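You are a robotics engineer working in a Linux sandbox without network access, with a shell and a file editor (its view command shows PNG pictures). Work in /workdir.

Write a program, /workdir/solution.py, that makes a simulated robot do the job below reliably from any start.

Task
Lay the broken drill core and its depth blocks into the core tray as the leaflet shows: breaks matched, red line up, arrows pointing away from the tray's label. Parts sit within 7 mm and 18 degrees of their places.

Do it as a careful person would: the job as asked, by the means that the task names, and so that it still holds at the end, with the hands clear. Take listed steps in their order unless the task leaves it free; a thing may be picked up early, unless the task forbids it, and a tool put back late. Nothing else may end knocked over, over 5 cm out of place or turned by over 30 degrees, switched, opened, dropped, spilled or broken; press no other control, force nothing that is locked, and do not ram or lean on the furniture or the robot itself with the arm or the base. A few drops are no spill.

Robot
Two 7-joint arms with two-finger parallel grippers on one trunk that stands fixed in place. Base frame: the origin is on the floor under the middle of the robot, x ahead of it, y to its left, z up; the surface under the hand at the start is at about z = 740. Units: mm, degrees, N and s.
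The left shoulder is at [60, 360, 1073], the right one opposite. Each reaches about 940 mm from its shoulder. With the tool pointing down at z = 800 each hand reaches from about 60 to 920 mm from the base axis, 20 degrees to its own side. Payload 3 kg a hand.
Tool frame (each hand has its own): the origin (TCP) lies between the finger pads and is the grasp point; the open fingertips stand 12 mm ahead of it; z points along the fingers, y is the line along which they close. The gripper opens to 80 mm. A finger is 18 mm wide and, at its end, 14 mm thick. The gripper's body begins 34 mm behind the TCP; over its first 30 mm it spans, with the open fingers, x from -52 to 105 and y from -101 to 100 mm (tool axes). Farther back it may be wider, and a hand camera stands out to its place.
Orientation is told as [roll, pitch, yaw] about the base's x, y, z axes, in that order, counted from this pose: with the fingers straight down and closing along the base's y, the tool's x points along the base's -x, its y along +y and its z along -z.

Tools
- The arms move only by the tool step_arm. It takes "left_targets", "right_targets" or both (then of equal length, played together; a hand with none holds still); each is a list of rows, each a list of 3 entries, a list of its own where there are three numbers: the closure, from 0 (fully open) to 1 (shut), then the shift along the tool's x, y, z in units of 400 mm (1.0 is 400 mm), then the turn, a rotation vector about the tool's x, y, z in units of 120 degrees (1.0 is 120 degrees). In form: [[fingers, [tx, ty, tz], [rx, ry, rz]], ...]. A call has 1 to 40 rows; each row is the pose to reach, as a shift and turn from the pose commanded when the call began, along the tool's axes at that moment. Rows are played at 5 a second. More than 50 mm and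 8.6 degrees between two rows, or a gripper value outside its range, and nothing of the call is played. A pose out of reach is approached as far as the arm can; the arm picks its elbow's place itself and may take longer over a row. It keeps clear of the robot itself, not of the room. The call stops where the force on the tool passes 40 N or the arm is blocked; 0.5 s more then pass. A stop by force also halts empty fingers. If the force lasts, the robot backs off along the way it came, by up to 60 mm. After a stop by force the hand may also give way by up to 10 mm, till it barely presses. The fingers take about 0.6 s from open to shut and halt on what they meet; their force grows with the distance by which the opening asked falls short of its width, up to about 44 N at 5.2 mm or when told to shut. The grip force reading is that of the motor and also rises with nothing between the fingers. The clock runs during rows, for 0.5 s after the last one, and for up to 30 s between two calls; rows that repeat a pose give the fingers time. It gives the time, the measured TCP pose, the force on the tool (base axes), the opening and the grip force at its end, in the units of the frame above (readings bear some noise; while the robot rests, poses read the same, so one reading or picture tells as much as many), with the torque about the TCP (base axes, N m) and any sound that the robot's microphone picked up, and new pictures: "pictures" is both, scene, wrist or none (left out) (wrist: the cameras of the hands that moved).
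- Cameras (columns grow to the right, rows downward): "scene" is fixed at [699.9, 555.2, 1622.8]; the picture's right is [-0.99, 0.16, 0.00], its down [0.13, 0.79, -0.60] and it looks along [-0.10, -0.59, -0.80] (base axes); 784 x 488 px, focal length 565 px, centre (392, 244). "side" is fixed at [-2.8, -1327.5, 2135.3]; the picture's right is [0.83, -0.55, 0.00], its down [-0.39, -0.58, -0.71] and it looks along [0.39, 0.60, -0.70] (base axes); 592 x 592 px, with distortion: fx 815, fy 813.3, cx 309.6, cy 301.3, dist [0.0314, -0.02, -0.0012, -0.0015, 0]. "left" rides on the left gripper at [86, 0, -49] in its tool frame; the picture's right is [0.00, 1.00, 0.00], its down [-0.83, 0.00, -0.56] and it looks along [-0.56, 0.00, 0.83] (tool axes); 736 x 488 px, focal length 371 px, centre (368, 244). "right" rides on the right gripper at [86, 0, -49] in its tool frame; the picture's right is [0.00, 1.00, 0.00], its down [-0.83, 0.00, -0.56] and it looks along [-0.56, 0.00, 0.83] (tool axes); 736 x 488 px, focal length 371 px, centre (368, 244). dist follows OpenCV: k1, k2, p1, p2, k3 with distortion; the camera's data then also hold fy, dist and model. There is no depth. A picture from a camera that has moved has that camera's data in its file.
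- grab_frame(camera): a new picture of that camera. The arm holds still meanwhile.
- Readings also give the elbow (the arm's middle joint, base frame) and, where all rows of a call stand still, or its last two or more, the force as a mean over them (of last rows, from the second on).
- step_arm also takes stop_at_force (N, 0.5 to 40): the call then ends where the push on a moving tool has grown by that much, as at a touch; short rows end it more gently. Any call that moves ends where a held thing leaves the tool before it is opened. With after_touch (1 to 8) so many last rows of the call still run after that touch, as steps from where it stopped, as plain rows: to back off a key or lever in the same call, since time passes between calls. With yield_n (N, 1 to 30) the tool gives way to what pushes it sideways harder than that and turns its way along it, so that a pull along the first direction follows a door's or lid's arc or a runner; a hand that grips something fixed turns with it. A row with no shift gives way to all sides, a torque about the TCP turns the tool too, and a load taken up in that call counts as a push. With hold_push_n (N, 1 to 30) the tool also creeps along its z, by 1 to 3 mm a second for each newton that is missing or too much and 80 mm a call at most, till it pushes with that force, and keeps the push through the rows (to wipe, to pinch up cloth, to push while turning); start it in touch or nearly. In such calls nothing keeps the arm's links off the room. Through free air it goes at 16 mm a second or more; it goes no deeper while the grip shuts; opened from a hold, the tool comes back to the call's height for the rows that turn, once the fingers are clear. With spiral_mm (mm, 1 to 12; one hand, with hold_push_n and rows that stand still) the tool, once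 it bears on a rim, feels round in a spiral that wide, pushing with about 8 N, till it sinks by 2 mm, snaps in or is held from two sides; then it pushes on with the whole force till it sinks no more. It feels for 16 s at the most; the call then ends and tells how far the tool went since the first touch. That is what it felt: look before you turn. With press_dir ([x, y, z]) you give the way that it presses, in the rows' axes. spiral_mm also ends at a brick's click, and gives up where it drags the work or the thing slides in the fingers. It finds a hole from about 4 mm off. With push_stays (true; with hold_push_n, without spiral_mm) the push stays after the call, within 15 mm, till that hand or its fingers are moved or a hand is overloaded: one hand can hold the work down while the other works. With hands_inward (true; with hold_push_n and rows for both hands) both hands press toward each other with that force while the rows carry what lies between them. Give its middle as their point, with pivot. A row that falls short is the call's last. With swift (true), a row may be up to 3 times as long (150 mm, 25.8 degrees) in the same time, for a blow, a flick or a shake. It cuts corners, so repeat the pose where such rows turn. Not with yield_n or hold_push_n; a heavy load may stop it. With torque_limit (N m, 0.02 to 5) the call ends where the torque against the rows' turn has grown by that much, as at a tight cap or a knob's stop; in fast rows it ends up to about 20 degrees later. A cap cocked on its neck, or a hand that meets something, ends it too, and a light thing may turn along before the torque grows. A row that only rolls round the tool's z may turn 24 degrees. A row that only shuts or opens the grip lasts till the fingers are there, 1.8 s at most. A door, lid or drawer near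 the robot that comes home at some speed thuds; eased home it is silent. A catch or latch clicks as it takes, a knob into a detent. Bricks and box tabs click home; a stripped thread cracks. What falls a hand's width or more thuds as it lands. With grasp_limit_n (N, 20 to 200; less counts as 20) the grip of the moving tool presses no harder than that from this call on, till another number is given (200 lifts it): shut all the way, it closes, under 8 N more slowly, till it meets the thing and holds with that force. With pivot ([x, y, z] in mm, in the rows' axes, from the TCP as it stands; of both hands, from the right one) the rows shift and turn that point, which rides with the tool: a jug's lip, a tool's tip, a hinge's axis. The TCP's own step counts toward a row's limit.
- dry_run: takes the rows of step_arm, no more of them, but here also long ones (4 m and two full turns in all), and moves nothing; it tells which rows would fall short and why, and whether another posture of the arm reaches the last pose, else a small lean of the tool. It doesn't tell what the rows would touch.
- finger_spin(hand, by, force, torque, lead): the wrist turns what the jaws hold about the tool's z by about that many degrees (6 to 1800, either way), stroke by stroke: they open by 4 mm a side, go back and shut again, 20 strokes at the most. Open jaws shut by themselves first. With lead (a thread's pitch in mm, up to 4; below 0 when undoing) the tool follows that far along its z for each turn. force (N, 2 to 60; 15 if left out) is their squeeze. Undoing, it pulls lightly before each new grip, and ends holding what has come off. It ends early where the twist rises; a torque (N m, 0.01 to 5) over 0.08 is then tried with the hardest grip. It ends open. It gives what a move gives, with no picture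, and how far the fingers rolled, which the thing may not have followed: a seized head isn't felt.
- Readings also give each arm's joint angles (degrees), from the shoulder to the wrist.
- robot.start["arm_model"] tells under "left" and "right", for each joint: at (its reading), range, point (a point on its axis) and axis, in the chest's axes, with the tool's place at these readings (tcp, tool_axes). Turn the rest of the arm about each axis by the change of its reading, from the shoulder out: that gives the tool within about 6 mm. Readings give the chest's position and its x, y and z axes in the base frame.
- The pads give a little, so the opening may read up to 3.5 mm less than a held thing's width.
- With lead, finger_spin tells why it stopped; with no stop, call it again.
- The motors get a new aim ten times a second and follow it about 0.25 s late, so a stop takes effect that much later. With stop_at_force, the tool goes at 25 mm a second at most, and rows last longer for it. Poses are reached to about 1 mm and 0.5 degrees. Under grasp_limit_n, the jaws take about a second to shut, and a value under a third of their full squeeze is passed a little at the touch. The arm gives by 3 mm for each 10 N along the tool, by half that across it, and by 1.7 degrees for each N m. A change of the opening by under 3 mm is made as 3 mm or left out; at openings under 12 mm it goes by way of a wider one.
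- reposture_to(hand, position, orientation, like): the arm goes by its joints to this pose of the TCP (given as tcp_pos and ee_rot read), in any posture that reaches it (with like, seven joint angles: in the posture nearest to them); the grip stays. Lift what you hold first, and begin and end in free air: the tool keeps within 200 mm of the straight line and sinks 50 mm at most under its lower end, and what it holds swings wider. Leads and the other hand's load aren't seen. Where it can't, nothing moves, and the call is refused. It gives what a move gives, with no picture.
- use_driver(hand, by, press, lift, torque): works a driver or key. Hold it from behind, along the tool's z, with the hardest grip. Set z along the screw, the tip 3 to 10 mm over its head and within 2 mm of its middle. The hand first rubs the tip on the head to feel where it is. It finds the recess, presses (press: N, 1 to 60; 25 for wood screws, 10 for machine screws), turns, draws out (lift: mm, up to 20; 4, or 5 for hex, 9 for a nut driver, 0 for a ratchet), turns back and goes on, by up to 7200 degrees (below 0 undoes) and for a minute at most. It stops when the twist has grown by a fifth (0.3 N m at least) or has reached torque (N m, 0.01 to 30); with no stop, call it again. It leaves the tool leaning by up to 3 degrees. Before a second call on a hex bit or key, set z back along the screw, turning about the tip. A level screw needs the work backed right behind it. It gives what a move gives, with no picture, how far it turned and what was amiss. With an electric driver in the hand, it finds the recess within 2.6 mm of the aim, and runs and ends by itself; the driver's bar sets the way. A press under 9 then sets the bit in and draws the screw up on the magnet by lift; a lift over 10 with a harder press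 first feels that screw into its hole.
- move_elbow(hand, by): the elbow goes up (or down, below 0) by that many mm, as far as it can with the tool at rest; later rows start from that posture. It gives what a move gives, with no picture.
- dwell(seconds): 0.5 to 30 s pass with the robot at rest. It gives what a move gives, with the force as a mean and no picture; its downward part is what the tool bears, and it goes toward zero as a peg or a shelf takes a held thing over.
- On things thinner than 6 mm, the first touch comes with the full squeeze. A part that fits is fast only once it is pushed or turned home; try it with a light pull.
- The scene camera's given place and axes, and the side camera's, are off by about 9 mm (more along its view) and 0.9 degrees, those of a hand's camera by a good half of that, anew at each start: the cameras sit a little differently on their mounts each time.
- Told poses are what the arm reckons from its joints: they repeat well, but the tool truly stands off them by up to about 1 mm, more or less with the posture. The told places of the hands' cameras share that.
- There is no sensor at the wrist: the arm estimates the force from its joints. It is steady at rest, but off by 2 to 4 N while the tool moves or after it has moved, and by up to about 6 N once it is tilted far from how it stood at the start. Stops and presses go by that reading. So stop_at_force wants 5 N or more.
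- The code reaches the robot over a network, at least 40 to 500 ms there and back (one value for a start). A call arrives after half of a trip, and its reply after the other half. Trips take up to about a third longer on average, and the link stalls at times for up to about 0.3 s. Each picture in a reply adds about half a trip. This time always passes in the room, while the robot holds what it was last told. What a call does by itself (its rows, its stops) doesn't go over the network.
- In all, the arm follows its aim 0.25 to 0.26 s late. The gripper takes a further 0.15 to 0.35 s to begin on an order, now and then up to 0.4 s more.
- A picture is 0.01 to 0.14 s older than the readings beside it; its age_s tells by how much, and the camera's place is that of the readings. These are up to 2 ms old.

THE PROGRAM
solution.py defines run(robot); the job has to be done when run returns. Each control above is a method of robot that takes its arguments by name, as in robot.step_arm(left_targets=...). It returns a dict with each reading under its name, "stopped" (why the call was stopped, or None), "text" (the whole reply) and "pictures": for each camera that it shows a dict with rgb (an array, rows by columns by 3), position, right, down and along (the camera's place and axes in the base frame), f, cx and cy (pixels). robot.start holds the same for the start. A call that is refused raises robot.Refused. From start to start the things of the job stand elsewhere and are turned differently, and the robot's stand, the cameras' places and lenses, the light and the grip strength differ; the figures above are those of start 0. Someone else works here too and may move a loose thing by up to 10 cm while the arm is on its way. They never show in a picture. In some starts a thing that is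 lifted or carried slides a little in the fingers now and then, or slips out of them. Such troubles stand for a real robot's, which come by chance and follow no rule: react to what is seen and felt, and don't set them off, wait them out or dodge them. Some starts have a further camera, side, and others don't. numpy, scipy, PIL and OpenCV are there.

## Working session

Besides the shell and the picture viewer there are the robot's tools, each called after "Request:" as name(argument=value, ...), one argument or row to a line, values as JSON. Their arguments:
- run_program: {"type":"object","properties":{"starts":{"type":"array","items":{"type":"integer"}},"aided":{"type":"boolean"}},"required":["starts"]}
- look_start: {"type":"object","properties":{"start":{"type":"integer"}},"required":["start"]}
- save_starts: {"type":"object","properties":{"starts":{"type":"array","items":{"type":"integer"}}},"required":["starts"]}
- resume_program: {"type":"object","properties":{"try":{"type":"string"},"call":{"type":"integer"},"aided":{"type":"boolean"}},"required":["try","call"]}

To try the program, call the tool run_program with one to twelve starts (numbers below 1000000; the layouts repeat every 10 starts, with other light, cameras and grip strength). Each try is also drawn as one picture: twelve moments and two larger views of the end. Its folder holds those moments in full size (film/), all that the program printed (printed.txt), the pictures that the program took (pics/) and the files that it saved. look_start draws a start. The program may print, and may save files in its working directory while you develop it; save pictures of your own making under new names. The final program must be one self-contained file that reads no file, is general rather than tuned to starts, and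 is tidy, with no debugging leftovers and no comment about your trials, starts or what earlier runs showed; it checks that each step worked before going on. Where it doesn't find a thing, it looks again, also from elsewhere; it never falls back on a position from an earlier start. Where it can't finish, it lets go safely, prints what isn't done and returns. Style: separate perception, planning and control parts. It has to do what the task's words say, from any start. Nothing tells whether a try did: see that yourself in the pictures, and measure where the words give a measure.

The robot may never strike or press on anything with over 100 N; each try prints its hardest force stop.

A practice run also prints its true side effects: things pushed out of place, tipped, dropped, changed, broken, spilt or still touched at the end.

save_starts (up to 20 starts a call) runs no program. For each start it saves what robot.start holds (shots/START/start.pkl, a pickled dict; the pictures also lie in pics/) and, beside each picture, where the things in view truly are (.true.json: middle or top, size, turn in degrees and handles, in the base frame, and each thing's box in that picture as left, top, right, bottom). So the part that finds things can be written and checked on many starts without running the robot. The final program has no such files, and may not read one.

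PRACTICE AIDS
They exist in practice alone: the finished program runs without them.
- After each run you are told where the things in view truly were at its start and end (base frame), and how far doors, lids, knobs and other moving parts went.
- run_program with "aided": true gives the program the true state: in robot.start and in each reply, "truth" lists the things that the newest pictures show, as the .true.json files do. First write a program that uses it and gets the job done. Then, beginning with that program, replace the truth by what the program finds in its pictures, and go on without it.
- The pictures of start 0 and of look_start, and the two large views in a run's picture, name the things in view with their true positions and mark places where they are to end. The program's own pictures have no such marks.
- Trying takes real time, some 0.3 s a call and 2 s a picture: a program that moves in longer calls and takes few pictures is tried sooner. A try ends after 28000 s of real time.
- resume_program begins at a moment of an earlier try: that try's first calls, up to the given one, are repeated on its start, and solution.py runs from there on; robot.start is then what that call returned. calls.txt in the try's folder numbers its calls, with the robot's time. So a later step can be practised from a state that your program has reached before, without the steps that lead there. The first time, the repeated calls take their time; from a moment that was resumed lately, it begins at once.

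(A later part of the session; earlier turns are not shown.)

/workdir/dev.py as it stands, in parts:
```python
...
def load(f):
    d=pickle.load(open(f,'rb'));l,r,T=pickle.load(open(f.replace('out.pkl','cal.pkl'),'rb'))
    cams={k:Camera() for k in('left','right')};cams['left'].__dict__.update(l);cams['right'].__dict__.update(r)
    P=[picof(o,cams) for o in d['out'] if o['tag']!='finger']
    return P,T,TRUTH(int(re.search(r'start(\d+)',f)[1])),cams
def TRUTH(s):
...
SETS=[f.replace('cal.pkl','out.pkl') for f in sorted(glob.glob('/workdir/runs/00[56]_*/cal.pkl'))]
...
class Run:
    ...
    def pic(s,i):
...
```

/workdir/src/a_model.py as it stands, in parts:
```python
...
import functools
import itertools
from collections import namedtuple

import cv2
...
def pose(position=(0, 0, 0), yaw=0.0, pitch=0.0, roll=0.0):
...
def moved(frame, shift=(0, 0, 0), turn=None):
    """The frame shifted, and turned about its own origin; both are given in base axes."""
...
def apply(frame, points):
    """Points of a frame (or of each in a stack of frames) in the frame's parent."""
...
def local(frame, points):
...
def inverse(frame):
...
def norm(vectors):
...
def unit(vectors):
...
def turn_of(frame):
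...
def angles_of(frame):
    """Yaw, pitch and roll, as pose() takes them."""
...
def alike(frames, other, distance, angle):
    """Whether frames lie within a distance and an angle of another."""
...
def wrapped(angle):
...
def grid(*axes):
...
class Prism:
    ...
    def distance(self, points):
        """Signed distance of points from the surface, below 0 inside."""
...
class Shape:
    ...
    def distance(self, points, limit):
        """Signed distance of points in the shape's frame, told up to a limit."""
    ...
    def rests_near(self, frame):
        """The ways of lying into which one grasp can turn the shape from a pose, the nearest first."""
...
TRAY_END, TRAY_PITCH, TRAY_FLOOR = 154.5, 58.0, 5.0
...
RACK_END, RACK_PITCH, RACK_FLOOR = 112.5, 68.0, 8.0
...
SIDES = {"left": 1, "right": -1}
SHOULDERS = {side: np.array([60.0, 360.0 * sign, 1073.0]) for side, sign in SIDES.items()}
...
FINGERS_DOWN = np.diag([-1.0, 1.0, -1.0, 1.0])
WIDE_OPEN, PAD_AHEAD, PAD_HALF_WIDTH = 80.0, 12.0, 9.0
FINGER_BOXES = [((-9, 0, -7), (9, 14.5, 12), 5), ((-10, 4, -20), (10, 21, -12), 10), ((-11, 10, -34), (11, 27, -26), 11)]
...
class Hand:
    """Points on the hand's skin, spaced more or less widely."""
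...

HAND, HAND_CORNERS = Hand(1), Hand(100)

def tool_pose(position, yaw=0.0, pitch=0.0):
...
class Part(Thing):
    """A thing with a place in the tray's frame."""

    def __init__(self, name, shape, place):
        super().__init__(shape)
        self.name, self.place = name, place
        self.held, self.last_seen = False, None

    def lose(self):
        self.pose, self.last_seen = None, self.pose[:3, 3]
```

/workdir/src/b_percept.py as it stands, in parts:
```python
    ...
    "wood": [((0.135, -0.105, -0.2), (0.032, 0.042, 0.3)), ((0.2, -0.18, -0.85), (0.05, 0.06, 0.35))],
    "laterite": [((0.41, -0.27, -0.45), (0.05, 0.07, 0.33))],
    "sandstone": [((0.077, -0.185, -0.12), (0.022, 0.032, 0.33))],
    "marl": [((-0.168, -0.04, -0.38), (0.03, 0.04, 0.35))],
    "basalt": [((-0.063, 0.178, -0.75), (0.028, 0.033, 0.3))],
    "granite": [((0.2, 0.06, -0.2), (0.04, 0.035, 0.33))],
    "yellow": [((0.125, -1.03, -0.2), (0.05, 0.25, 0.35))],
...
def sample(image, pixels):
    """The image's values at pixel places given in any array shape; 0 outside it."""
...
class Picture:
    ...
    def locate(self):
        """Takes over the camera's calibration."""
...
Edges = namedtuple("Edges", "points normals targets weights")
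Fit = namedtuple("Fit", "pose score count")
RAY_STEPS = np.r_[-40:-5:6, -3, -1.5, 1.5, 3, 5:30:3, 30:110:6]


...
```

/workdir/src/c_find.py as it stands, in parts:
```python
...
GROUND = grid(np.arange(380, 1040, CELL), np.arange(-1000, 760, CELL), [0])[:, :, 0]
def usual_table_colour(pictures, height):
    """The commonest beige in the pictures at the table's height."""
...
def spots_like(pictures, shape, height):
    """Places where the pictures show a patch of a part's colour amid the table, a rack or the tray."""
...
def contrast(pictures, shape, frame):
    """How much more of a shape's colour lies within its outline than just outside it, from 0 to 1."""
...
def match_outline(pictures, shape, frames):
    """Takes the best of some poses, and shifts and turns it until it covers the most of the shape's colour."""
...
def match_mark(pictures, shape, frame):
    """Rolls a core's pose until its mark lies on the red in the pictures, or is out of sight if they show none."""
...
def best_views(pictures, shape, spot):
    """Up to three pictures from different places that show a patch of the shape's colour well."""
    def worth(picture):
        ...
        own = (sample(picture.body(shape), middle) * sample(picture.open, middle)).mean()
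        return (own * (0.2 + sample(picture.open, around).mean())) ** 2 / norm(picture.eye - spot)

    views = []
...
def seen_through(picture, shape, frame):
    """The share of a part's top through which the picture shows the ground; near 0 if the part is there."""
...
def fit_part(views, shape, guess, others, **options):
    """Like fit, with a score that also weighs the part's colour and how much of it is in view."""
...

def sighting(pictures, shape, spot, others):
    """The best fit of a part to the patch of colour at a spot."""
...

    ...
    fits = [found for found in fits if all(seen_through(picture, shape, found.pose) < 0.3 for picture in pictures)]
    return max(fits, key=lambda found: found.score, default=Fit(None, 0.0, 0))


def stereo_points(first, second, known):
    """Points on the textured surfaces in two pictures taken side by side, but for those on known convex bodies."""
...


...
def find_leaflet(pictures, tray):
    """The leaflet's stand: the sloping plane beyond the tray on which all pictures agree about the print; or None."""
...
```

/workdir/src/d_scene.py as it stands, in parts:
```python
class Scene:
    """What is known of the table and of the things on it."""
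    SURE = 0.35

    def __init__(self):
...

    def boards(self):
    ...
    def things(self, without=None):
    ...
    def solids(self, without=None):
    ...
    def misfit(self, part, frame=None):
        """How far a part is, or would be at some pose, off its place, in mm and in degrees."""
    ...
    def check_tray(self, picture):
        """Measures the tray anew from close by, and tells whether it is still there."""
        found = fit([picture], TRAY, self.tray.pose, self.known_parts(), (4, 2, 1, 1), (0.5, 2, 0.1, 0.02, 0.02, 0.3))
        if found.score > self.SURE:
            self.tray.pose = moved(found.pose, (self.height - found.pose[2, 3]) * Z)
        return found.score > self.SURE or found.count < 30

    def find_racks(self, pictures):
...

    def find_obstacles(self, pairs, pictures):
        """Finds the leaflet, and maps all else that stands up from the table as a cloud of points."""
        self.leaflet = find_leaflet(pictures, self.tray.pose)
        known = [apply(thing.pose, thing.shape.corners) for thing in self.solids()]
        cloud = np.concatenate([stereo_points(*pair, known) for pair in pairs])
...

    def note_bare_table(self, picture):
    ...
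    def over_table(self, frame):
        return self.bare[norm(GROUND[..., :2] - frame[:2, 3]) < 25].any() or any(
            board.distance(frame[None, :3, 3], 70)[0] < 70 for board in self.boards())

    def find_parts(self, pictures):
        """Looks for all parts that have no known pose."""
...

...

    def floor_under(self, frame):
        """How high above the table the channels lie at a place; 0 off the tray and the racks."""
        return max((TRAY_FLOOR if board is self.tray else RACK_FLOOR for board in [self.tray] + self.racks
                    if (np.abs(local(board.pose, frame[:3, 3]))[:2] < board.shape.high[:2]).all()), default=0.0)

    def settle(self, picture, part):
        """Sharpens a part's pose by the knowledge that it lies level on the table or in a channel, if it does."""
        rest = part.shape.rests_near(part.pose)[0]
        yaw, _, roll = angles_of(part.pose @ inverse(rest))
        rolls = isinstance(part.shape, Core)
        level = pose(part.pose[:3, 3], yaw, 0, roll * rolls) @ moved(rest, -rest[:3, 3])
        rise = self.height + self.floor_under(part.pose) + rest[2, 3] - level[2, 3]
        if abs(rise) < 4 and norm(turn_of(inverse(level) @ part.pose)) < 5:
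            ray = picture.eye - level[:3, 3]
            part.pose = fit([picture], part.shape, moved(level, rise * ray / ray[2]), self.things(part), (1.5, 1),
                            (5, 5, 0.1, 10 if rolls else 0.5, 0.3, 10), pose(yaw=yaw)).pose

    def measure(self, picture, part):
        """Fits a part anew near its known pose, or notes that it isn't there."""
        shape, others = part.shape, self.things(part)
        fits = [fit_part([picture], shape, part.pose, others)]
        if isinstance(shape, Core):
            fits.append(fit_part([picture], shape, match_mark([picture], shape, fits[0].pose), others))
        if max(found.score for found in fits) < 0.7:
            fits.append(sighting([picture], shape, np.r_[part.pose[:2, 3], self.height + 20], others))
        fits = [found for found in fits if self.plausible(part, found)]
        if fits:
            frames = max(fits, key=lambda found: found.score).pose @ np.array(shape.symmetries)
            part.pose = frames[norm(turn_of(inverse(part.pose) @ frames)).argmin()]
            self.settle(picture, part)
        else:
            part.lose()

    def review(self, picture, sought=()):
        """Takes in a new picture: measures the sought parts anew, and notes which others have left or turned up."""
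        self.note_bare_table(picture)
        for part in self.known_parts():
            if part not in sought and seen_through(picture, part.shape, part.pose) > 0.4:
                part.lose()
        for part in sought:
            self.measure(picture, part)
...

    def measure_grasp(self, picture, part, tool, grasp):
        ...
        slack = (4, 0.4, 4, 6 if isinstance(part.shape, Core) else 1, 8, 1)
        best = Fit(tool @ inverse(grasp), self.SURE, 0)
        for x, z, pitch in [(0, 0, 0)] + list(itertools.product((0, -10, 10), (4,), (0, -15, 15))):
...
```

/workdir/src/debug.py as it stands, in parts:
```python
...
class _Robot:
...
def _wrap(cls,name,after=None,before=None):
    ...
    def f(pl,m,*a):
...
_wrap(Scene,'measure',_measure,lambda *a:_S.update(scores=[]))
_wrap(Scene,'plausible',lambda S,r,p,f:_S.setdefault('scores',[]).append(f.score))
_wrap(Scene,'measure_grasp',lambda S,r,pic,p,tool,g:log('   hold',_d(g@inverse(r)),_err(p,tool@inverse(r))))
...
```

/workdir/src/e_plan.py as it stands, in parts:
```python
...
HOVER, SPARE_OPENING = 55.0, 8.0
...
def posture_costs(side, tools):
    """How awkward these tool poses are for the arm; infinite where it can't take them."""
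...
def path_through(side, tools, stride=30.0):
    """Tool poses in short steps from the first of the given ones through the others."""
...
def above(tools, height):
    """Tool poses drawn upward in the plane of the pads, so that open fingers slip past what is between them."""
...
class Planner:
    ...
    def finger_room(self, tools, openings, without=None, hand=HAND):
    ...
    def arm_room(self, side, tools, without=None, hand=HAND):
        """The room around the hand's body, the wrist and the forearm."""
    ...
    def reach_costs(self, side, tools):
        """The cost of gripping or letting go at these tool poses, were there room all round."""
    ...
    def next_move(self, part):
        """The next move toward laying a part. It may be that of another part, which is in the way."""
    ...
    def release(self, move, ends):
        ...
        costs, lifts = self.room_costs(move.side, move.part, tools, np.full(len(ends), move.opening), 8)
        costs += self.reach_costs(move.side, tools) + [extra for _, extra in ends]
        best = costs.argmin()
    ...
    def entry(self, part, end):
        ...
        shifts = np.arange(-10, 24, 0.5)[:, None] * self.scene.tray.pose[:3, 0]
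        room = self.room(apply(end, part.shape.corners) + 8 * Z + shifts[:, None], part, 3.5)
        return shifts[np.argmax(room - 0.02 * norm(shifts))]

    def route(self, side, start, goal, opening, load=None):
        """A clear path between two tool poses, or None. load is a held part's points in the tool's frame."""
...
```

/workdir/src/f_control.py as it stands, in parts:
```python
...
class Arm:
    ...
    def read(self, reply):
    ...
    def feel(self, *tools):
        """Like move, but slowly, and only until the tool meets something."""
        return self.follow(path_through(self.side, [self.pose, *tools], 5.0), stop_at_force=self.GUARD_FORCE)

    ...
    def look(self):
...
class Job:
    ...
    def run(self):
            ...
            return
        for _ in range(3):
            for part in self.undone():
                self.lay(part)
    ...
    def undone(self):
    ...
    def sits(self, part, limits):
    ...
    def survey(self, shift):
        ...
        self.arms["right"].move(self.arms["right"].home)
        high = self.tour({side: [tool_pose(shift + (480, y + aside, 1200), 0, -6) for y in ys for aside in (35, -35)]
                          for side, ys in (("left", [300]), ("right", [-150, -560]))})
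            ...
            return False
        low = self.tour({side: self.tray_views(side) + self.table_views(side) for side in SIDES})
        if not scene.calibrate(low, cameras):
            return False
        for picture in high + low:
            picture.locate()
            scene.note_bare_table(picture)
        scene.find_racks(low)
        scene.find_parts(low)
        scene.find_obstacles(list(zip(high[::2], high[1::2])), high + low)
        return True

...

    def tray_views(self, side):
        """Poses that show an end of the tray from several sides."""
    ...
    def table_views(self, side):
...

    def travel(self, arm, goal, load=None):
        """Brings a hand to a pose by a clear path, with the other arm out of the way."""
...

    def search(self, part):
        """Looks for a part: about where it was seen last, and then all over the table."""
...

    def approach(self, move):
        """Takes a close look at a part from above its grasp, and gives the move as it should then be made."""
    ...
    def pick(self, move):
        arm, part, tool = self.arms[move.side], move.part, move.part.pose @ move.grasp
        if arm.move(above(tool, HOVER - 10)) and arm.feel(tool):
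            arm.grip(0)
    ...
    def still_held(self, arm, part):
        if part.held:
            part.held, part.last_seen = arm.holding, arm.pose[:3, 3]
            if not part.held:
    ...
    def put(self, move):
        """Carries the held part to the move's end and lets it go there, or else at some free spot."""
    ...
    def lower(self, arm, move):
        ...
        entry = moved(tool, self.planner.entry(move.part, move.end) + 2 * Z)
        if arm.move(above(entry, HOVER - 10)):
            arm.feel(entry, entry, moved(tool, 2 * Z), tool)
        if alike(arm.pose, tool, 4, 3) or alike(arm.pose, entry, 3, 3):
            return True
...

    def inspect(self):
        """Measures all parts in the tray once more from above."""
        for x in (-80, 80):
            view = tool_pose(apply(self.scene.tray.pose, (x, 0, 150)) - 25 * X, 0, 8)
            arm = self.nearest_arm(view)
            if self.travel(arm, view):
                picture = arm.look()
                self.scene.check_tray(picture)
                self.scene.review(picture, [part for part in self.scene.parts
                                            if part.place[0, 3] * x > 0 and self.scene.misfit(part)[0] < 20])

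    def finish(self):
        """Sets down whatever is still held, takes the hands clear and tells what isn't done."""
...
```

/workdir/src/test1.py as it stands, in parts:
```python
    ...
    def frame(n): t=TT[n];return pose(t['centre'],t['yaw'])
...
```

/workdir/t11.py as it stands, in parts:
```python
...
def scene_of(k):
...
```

```bash
cd /workdir; python - <<'E'
s=open('src/b_percept.py').read()
s=s.replace('''(0.05, 0.07, 0.33))],''','''(0.05, 0.07, 0.33)), ((0.37, -0.24, -1.25), (0.04, 0.06, 0.25))],''')
s=s.replace('''(0.028, 0.033, 0.3))],''','''(0.028, 0.033, 0.3)), ((-0.01, 0.12, -1.5), (0.035, 0.04, 0.3))],''')
s=s.replace('''(0.04, 0.035, 0.33))],''','''(0.04, 0.035, 0.33)), ((0.25, 0.0, -1.1), (0.035, 0.04, 0.35))],''')
open('src/b_percept.py','w').write(s)

s=open('src/a_model.py').read()
s=s.replace('''        self.held, self.last_seen = False, None

    def lose(self):
        self.pose, self.last_seen = None, self.pose[:3, 3]
''','''        self.held, self.clues = False, []

    def lose(self):
        self.pose, self.clues = None, [self.pose]
''').replace('''    """A thing with a place in the tray's frame."""''','''    """A thing with a place in the tray's frame. While it is missing, clues are the poses where it may be."""''')
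s=s.replace("HAND, HAND_CORNERS = Hand(1), Hand(100)","HAND, ROUGH_HAND, HAND_CORNERS = Hand(1), Hand(1.7), Hand(100)")
s=s.replace("WIDE_OPEN, PAD_AHEAD","CAMERA_PLACE, CAMERA_AIM = np.array([86.0, 0.0, -49.0]), np.array([-0.41, 0.0, 0.91])\nWIDE_OPEN, PAD_AHEAD")
open('src/a_model.py','w').write(s)

s=open('src/c_find.py').read()
s=s.replace('''        return (own * (0.2 + sample(picture.open, around).mean())) ** 2 / norm(picture.eye - spot)
''','''        return (own * (0.2 + sample(picture.open, around).mean()) / norm(picture.eye - spot)) ** 2 * (picture.eye - spot)[2]
''')
i=s.index('def sighting');j=s.index('def stereo_points')
s=s[:i]+'''def rough_poses(views, shape, spot):
    """The poses in which a part's outline matches the patch of colour at a spot."""
    guesses = [match_outline(views, shape, [pose(spot, yaw) @ moved(rest, -20 * Z) for yaw in range(0, 360, 20)])
               for rest in shape.outlines]
    guesses = [guess for guess in guesses if contrast(views, shape, guess) > 0.4]
    if isinstance(shape, Core):
        guesses = [match_mark(views, shape, guess @ pose(yaw=yaw)) for guess in guesses for yaw in (0, 180)]
        guesses = [match_mark(views, shape, match_outline(views, shape, [guess])) for guess in guesses]
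    return guesses


'''+s[j:]
open('src/c_find.py','w').write(s)

s=open('src/d_scene.py').read()
i=s.index('    def find_parts');j=s.index('    def review(')
s=s[:i]+'''    def floor_under(self, frame):
        """How high above the table the channels lie at a place; 0 off the tray and the racks."""
        return max((TRAY_FLOOR if board is self.tray else RACK_FLOOR for board in [self.tray] + self.racks
                    if (np.abs(local(board.pose, frame[:3, 3]))[:2] < board.shape.high[:2]).all()), default=0.0)

    def plausible(self, pictures, part, frame):
        """Whether a pose puts a part on the table, in no other thing's room and nowhere seen to be empty."""
        body = apply(frame, 0.6 * part.shape.skin)
        return (self.over_table(frame) and 0 < body[:, 2].min() - self.height < 60
                and all(thing.distance(body, 1).min() > 0 for thing in self.solids(part))
                and all(seen_through(picture, part.shape, frame) < 0.3 for picture in pictures))

    def fit_lying(self, views, part, frame):
        """Fits a part near a pose, given that it lies level on the table or in a channel."""
        rest, rolls = part.shape.rests_near(frame)[0], isinstance(part.shape, Core)
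        yaw, _, roll = angles_of(frame @ inverse(rest))
        level = pose(frame[:3, 3], yaw, 0, roll * rolls) @ moved(rest, -rest[:3, 3])
        ray, rise = views[0].eye - level[:3, 3], self.height + self.floor_under(frame) + rest[2, 3] - level[2, 3]
        found = fit_part(views, part.shape, moved(level, rise * ray / ray[2]), self.things(part), reaches=(3, 1.5, 1),
                         slack=(8, 8, 0.05, 15 if rolls else 0.2, 0.2, 15), axes=pose(yaw=yaw))
        return found._replace(score=found.score * self.LIKELIER)

    def best_fit(self, pictures, views, part, guesses):
        """The best plausible fit of a part to some of the pictures, from any of some rough poses."""
        def weighed(found):
            blind = all(unit(local(found.pose, view.eye))[2] < 0.2 for view in views) and isinstance(part.shape, Core)
            return found._replace(score=found.score / self.LIKELIER ** blind)

        fits = [fit_part(views, part.shape, guess, self.things(part)) for guess in guesses]
        fits += [self.fit_lying(views, part, found.pose) for found in fits if found.score > 0.1]
        return max((weighed(found) for found in fits if self.plausible(pictures, part, found.pose)),
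                   key=score_of, default=NO_FIT)

    def sighting(self, pictures, part, spot):
        """The best fit of a part to the patch of colour at a spot."""
        spot = np.r_[spot[:2], self.height + 20]
        views = best_views(pictures, part.shape, spot)
        return self.best_fit(pictures, views, part, rough_poses(views, part.shape, spot))

    def find_parts(self, pictures):
        """Looks for all parts that have no known pose. Doubtful sightings are kept as clues."""
        missing = [part for part in self.parts if part.pose is None and not part.held]
        sightings = [(self.sighting(pictures, part, spot), part) for part in missing
                     for spot in spots_like(pictures, part.shape, self.height) if self.over_table(pose(spot))]
        for found, part in sorted(sightings, key=lambda pair: -pair[0].score):
            if part.pose is None and found.score > self.DOUBTFUL and self.plausible([], part, found.pose):
                if found.score > self.SURE:
                    part.pose = found.pose
                    self.clutter = cKDTree(self.clutter.data[part.distance(self.clutter.data, 30) > 25])
                elif not any(alike(clue, found.pose, 30, 180) for clue in part.clues):
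                    part.clues.append(found.pose)

    def measure(self, picture, part):
        """Fits a part anew near its known pose, or notes that it isn't there."""
        views = [picture]
        found = max(self.fit_lying(views, part, part.pose), self.best_fit(views, views, part, [part.pose]), key=score_of)
        if found.score < self.BEYOND_DOUBT:
            found = max(found, self.sighting(views, part, part.pose[:3, 3]), key=score_of)
        if found.score > self.FAIR:
            frames = found.pose @ np.array(part.shape.symmetries)
            part.pose = frames[norm(turn_of(inverse(part.pose) @ frames)).argmin()]
        else:
            part.lose()

'''+s[j:]
s=s.replace("    SURE = 0.35\n","    DOUBTFUL, FAIR, SURE, BEYOND_DOUBT, LIKELIER = 0.22, 0.35, 0.5, 0.8, 1.12\n")
s=s.replace("if found.score > self.SURE:\n            self.tray.pose","if found.score > self.FAIR:\n            self.tray.pose").replace("return found.score > self.SURE or found.count < 30","return found.score > self.FAIR or found.count < 30").replace("inverse(grasp), self.SURE, 0)","inverse(grasp), self.FAIR, 0)")
s=s.replace("key=lambda found: found.score","key=score_of")
s=s.replace('''    def find_obstacles(self, pairs, pictures):
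        """Finds the leaflet, and maps all else that stands up from the table as a cloud of points."""
        self.leaflet = find_leaflet(pictures, self.tray.pose)
''','''    def find_clutter(self, pairs, pictures):
        """Maps all else that stands up from the table, as a cloud of points."""
''')
open('src/d_scene.py','w').write(s)
s=open('src/b_percept.py').read()
s=s.replace('''Fit = namedtuple("Fit", "pose score count")
''','''Fit = namedtuple("Fit", "pose score count")
NO_FIT, score_of = Fit(None, 0.0, 0), operator.attrgetter("score")
''')
open('src/b_percept.py','w').write(s)
s=open('src/a_model.py').read().replace("import itertools\n","import itertools\nimport operator\n");open('src/a_model.py','w').write(s)

s=open('src/e_plan.py').read()
s=s.replace('''        room = self.room(apply(end, part.shape.corners) + 8 * Z + shifts[:, None], part, 3.5)
''','''        slices = np.concatenate([part.shape.corners * (share, 1, 1) for share in np.linspace(0, 1, 15)])
        room = self.room(apply(end, slices) + 8 * Z + shifts[:, None], part, 3.5)
''')
s=s.replace("costs += self.reach_costs(move.side, tools) + [extra","costs += self.reach_costs(move.side, tools).clip(max=60) + [extra")
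i=s.index('    def route(')
s=s[:i]+'''    def view_of(self, point, distance):
        """The arm and the tool pose that best show a point from above; None for both where there is none."""
        aim = CAMERA_PLACE + distance * CAMERA_AIM
        yaws, pitches = grid((0, -35, 35), (15, 0, -15, -30)).reshape(-1, 2).T
        tools = np.array([tool_pose(point, yaw, pitch) @ pose(-aim) for yaw, pitch in zip(yaws, pitches)])
        best = np.inf, None, None
        for side in SIDES:
            clear = np.minimum(self.arm_room(side, tools), self.finger_room(tools, WIDE_OPEN)) > 15
            costs = posture_costs(side, tools) + np.abs(yaws) / 50 - pitches / 12 - SIDES[side] * point[1] / 200
            if clear.any() and costs[clear].min() < best[0]:
                best = costs[clear].min(), side, tools[clear][costs[clear].argmin()]
        return best[1:]

    def route(self, side, start, goal, opening, load=None):
        """A clear path between two tool poses, or None. load is a held part's points in the tool's frame."""
        def drawn_in(tool, pull):
            return moved(tool, rise * Z + pull * unit((SHOULDERS[side] - tool[:3, 3]) * [1, 1, 0]))

        best, least = None, np.inf
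        for rise, first, last in sorted(itertools.product((0, 25, 70, 150), *[(0, 60, 160, 260)] * 2), key=sum):
            cost = (2 * rise + first + last) / 30
            if cost < least:
                path = path_through(side, [start, drawn_in(start, first), drawn_in(goal, last), goal])
                cost += 20 * np.isinf(posture_costs(side, path[1:-1])).sum()
                cost += 0 if load is None else sum(not self.scene.over_table(tool) for tool in path)
            if cost < least:
                room = np.minimum(self.arm_room(side, path, hand=ROUGH_HAND), self.finger_room(path, opening, hand=ROUGH_HAND))
                room = room if load is None else np.minimum(room, self.room(apply(path, load)))
                cost += np.sum(((14 - room[1:-1]).clip(0) / 5) ** 4)
                if cost < least and room.min() > min(1.5, room[0] - 1):
                    best, least = path, cost
        return best
'''
open('src/e_plan.py','w').write(s)

s=open('src/d_scene.py').read()
s=s.replace('''        return self.bare[norm(GROUND[..., :2] - frame[:2, 3]) < 25].any() or any(
            board.distance(frame[None, :3, 3], 70)[0] < 70 for board in self.boards())''','''        rows, columns = np.abs(GROUND[:, 0, 0] - frame[0, 3]) < 22, np.abs(GROUND[0, :, 1] - frame[1, 3]) < 22
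        foot = np.array([[*frame[:2, 3], self.height]])
        return self.bare[rows][:, columns].any() or any(board.distance(foot, 60)[0] < 60 for board in self.boards())''')
open('src/d_scene.py','w').write(s)

s=open('src/f_control.py').read()
s=s.replace("tool_pose(shift + (480, y + aside, 1200), 0, -6)","tool_pose(shift + (440, y + aside, 1230), 0, -14)")
s=s.replace('''        scene.find_racks(low)
        scene.find_parts(low)
        scene.find_obstacles(list(zip(high[::2], high[1::2])), high + low)
''','''        scene.leaflet = find_leaflet(high[::2] + low, scene.tray.pose)
        scene.find_racks(high[::2] + low)
        scene.find_parts(high[::2] + low)
        scene.find_clutter(zip(high[::2], high[1::2]), high + low)
''').replace('''        for picture in high + low:
            picture.locate()
            scene.note_bare_table(picture)
''','''        for picture in high + low:
            picture.locate()
            scene.note_bare_table(picture)
''').replace("self.tray_views(side) + self.table_views(side)","self.close_views(side)")
i=s.index('    def tray_views');j=s.index('    def travel')
s=s[:i]+'''    def close_views(self, side):
        """Poses that show an end of the tray from several sides, and then the table beside it."""
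        views = [(-85, 130, 160, 85, 0), (-55, 130, 160, 0, -15), (-105, 130, 160, 0, 12), (-85, 150, 160, -85, 0),
                 (0, 320, 220, 0, -6), (-170, 250, 260, 0, 5), (-170, 440, 260, 0, 5)]
        return [tool_pose(self.scene.tray.pose[:3, 3] + (x, y * SIDES[side], z), yaw * SIDES[side], pitch)
                for x, y, z, yaw, pitch in views]

'''+s[j:]
i=s.index('    def search');j=s.index('    def approach')
s=s[:i]+'''    def look_at(self, point, distance):
        """A picture of a point, or None where no hand gets there."""
        side, tool = self.planner.view_of(point, distance)
        return self.arms[side].look() if side and self.travel(self.arms[side], tool) else None

    def search(self, part):
        """Looks for a part: closely wherever there is a clue, and then all over the table."""
        scene = self.scene
        spots = [scene.tray.pose[:3, 3] + (x, y, 0) for x, y in
                 ((-130, -440), (-130, -150), (-130, 150), (-130, 440), (0, 0), (110, -350), (110, 380))]
        spots.sort(key=lambda spot: min((norm(spot - clue[:3, 3]) for clue in part.clues), default=0))
        followed = 0
        while part.pose is None and spots:
            if followed < min(len(part.clues), 5):
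                picture = self.look_at(np.r_[part.clues[followed][:2, 3], scene.height + 20], 210)
                followed += 1
            else:
                picture = self.look_at(spots.pop(0), 330)
            if picture:
                scene.review(picture)
        return part.pose is not None

    def lay(self, part):
        """Moves a part until it is seen to sit at its place, or no way is left."""
        stuck = False
        for _ in range(self.TRIES):
            if part.pose is None and not self.search(part) or self.sits(part, self.GOOD_FIT):
                return
            move = self.planner.next_move(part)
            if move.side:
                move = self.approach(move)
                if move.side and self.pick(move):
                    self.put(move)
            elif stuck or not (picture := self.look_at(part.pose[:3, 3], 210)):
                return
            else:
                self.scene.review(picture, [part])
                stuck = True

'''+s[j:]
s=s.replace("if arm.move(above(tool, HOVER - 10)) and arm.feel(tool):","if arm.feel(above(tool, HOVER - 10), tool):")
s=s.replace("path_through(self.side, [self.pose, *tools], 5.0)","path_through(self.side, [self.pose, *tools], 4.5)")
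s=s.replace("part.held, part.last_seen = arm.holding, arm.pose[:3, 3]","part.held, part.clues = arm.holding, [arm.pose]")
s=s.replace('''        if arm.move(above(entry, HOVER - 10)):
            arm.feel(entry, entry, moved(tool, 2 * Z), tool)
''','''        arm.feel(above(entry, HOVER - 10), entry, moved(tool, 2 * Z), tool)
''')
i=s.index('    def inspect');j=s.index('    def finish')
s=s[:i]+'''    def inspect(self):
        """Measures all parts in the tray once more from above."""
        for x in (85, -85):
            if picture := self.look_at(apply(self.scene.tray.pose, (x, 0, 20)), 230):
                self.scene.check_tray(picture)
                self.scene.review(picture, [part for part in self.scene.parts
                                            if part.place[0, 3] * x > 0 and self.scene.misfit(part)[0] < 20])

'''+s[j:]
s=s.replace('''        for _ in range(3):
            for part in self.undone():''','''        for part in self.scene.parts:
            self.search(part)
        for _ in range(3):
            for part in self.undone():''')
open('src/f_control.py','w').write(s)
s=open('src/debug.py').read()
s=s.replace("_wrap(Scene,'plausible',lambda S,r,p,f:_S.setdefault('scores',[]).append(f.score))","for _n in('fit_lying','best_fit'): _wrap(Scene,_n,lambda S,r,*a:_S.setdefault('scores',[]).append(r.score))")
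open('src/debug.py','w').write(s)
E
cat > t14.py <<'E'
from dev import *
def report(S,V,tr):
    rec=[];f=S.sighting
    def g(pics,part,spot): r=f(pics,part,spot);rec.append((part,r));return r
    S.sighting=g;t=time.time();S.find_parts(V);out=[];fp=[]
    for p in S.parts:
        t_=tr[p.name];sh=p.shape;G=pose(t_['centre'],t_['yaw'])@pose(-(sh.low+sh.high)/2)
        out.append(max([r.score for q,r in rec if q is p and r.pose is not None and norm((r.pose-G)[:3,3])<6]+[0]))
        fp+=[(p.name[:10],round(r.score,2),r.pose[:2,3].round()) for q,r in rec if q is p and r.score>.22 and norm((r.pose-G)[:3,3])>15 and S.plausible([],p,r.pose)]
        if p.pose is None: print('   MISSING',p.name,len(p.clues));continue
        e=local(G,p.pose[:3,3]);a=wrapped(angles_of(p.pose)-angles_of(G))
        if 'block' in p.name: a[0]=wrapped(2*a[0])/2
        if norm(e)>3 or norm(a)>5: print('   ',p.name,e,a)
    print(' scores',np.sort(out)[:6],'false',fp,'%.0fs'%(time.time()-t))
for a in sys.argv[1:]:
    if len(a)==1:
        P,T,tr,cams=load(SETS[int(a)]);V=P[:10:2]+P[10:]
        for c in cams.values(): c.table_colour=usual_table_colour([p for p in P[:10] if p.camera is c],740)
        import t11;S=t11.scene_of(int(re.search(r'start(\d+)',SETS[int(a)])[1])%10)
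    else:
        R=Run(a);S=R.scene();V=[R.pic(i) for i in [0,2,4,*range(6,20)]];tr=TRUTH(R.start)
    for p in S.parts:p.pose=None
    print(a);report(S,V,tr)
E
(timeout 500 python -u t14.py 011 0 1 2 > o0.txt 2>&1 & timeout 500 python -u t14.py 3 4 5 6 > o1.txt 2>&1; wait); cat o0.txt o1.txt | sed 's/np.float64//g; s/array//g'
```

```text
011
   MISSING short marl piece 1
   MISSING long limestone piece 1
    red depth block [ -0.67 -12.12  -1.5 ] [ 0.92 -0.   90.  ]
 scores [0.   0.33 0.77 0.79 0.8  0.82] false [('short lime', (0.36), ([ 876., -375.]))] 39s
0
    green depth block [-4.96  9.85  0.4 ] [ 27.82  -0.   180.  ]
 scores [0.65 0.66 0.72 0.76 0.8  0.82] false [('yellow dep', (0.3), ([ 828., -966.]))] 35s
1
 scores [0.6  0.63 0.7  0.75 0.76 0.78] false [] 32s
2
    long basalt piece [-0.19 -0.18  0.73] [ 0.23  0.02 23.39]
 scores [0.64 0.72 0.76 0.8  0.84 0.85] false [('short basa', (0.28), ([478., -43.]))] 32s
3
 scores [0.54 0.64 0.69 0.78 0.78 0.81] false [] 38s
4
 scores [0.71 0.72 0.74 0.76 0.8  0.84] false [] 35s
5
 scores [0.68 0.71 0.75 0.8  0.82 0.84] false [] 34s
6
    green depth block [ 0.28 -4.68  3.43] [-0.51 -0.36 97.31]
    long basalt piece [-0.36 -1.29  0.83] [ 0.41  0.01 87.51]
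 scores [0.72 0.73 0.76 0.77 0.79 0.79] false [('short basa', (0.25), ([ 947., -761.]))] 32s
```

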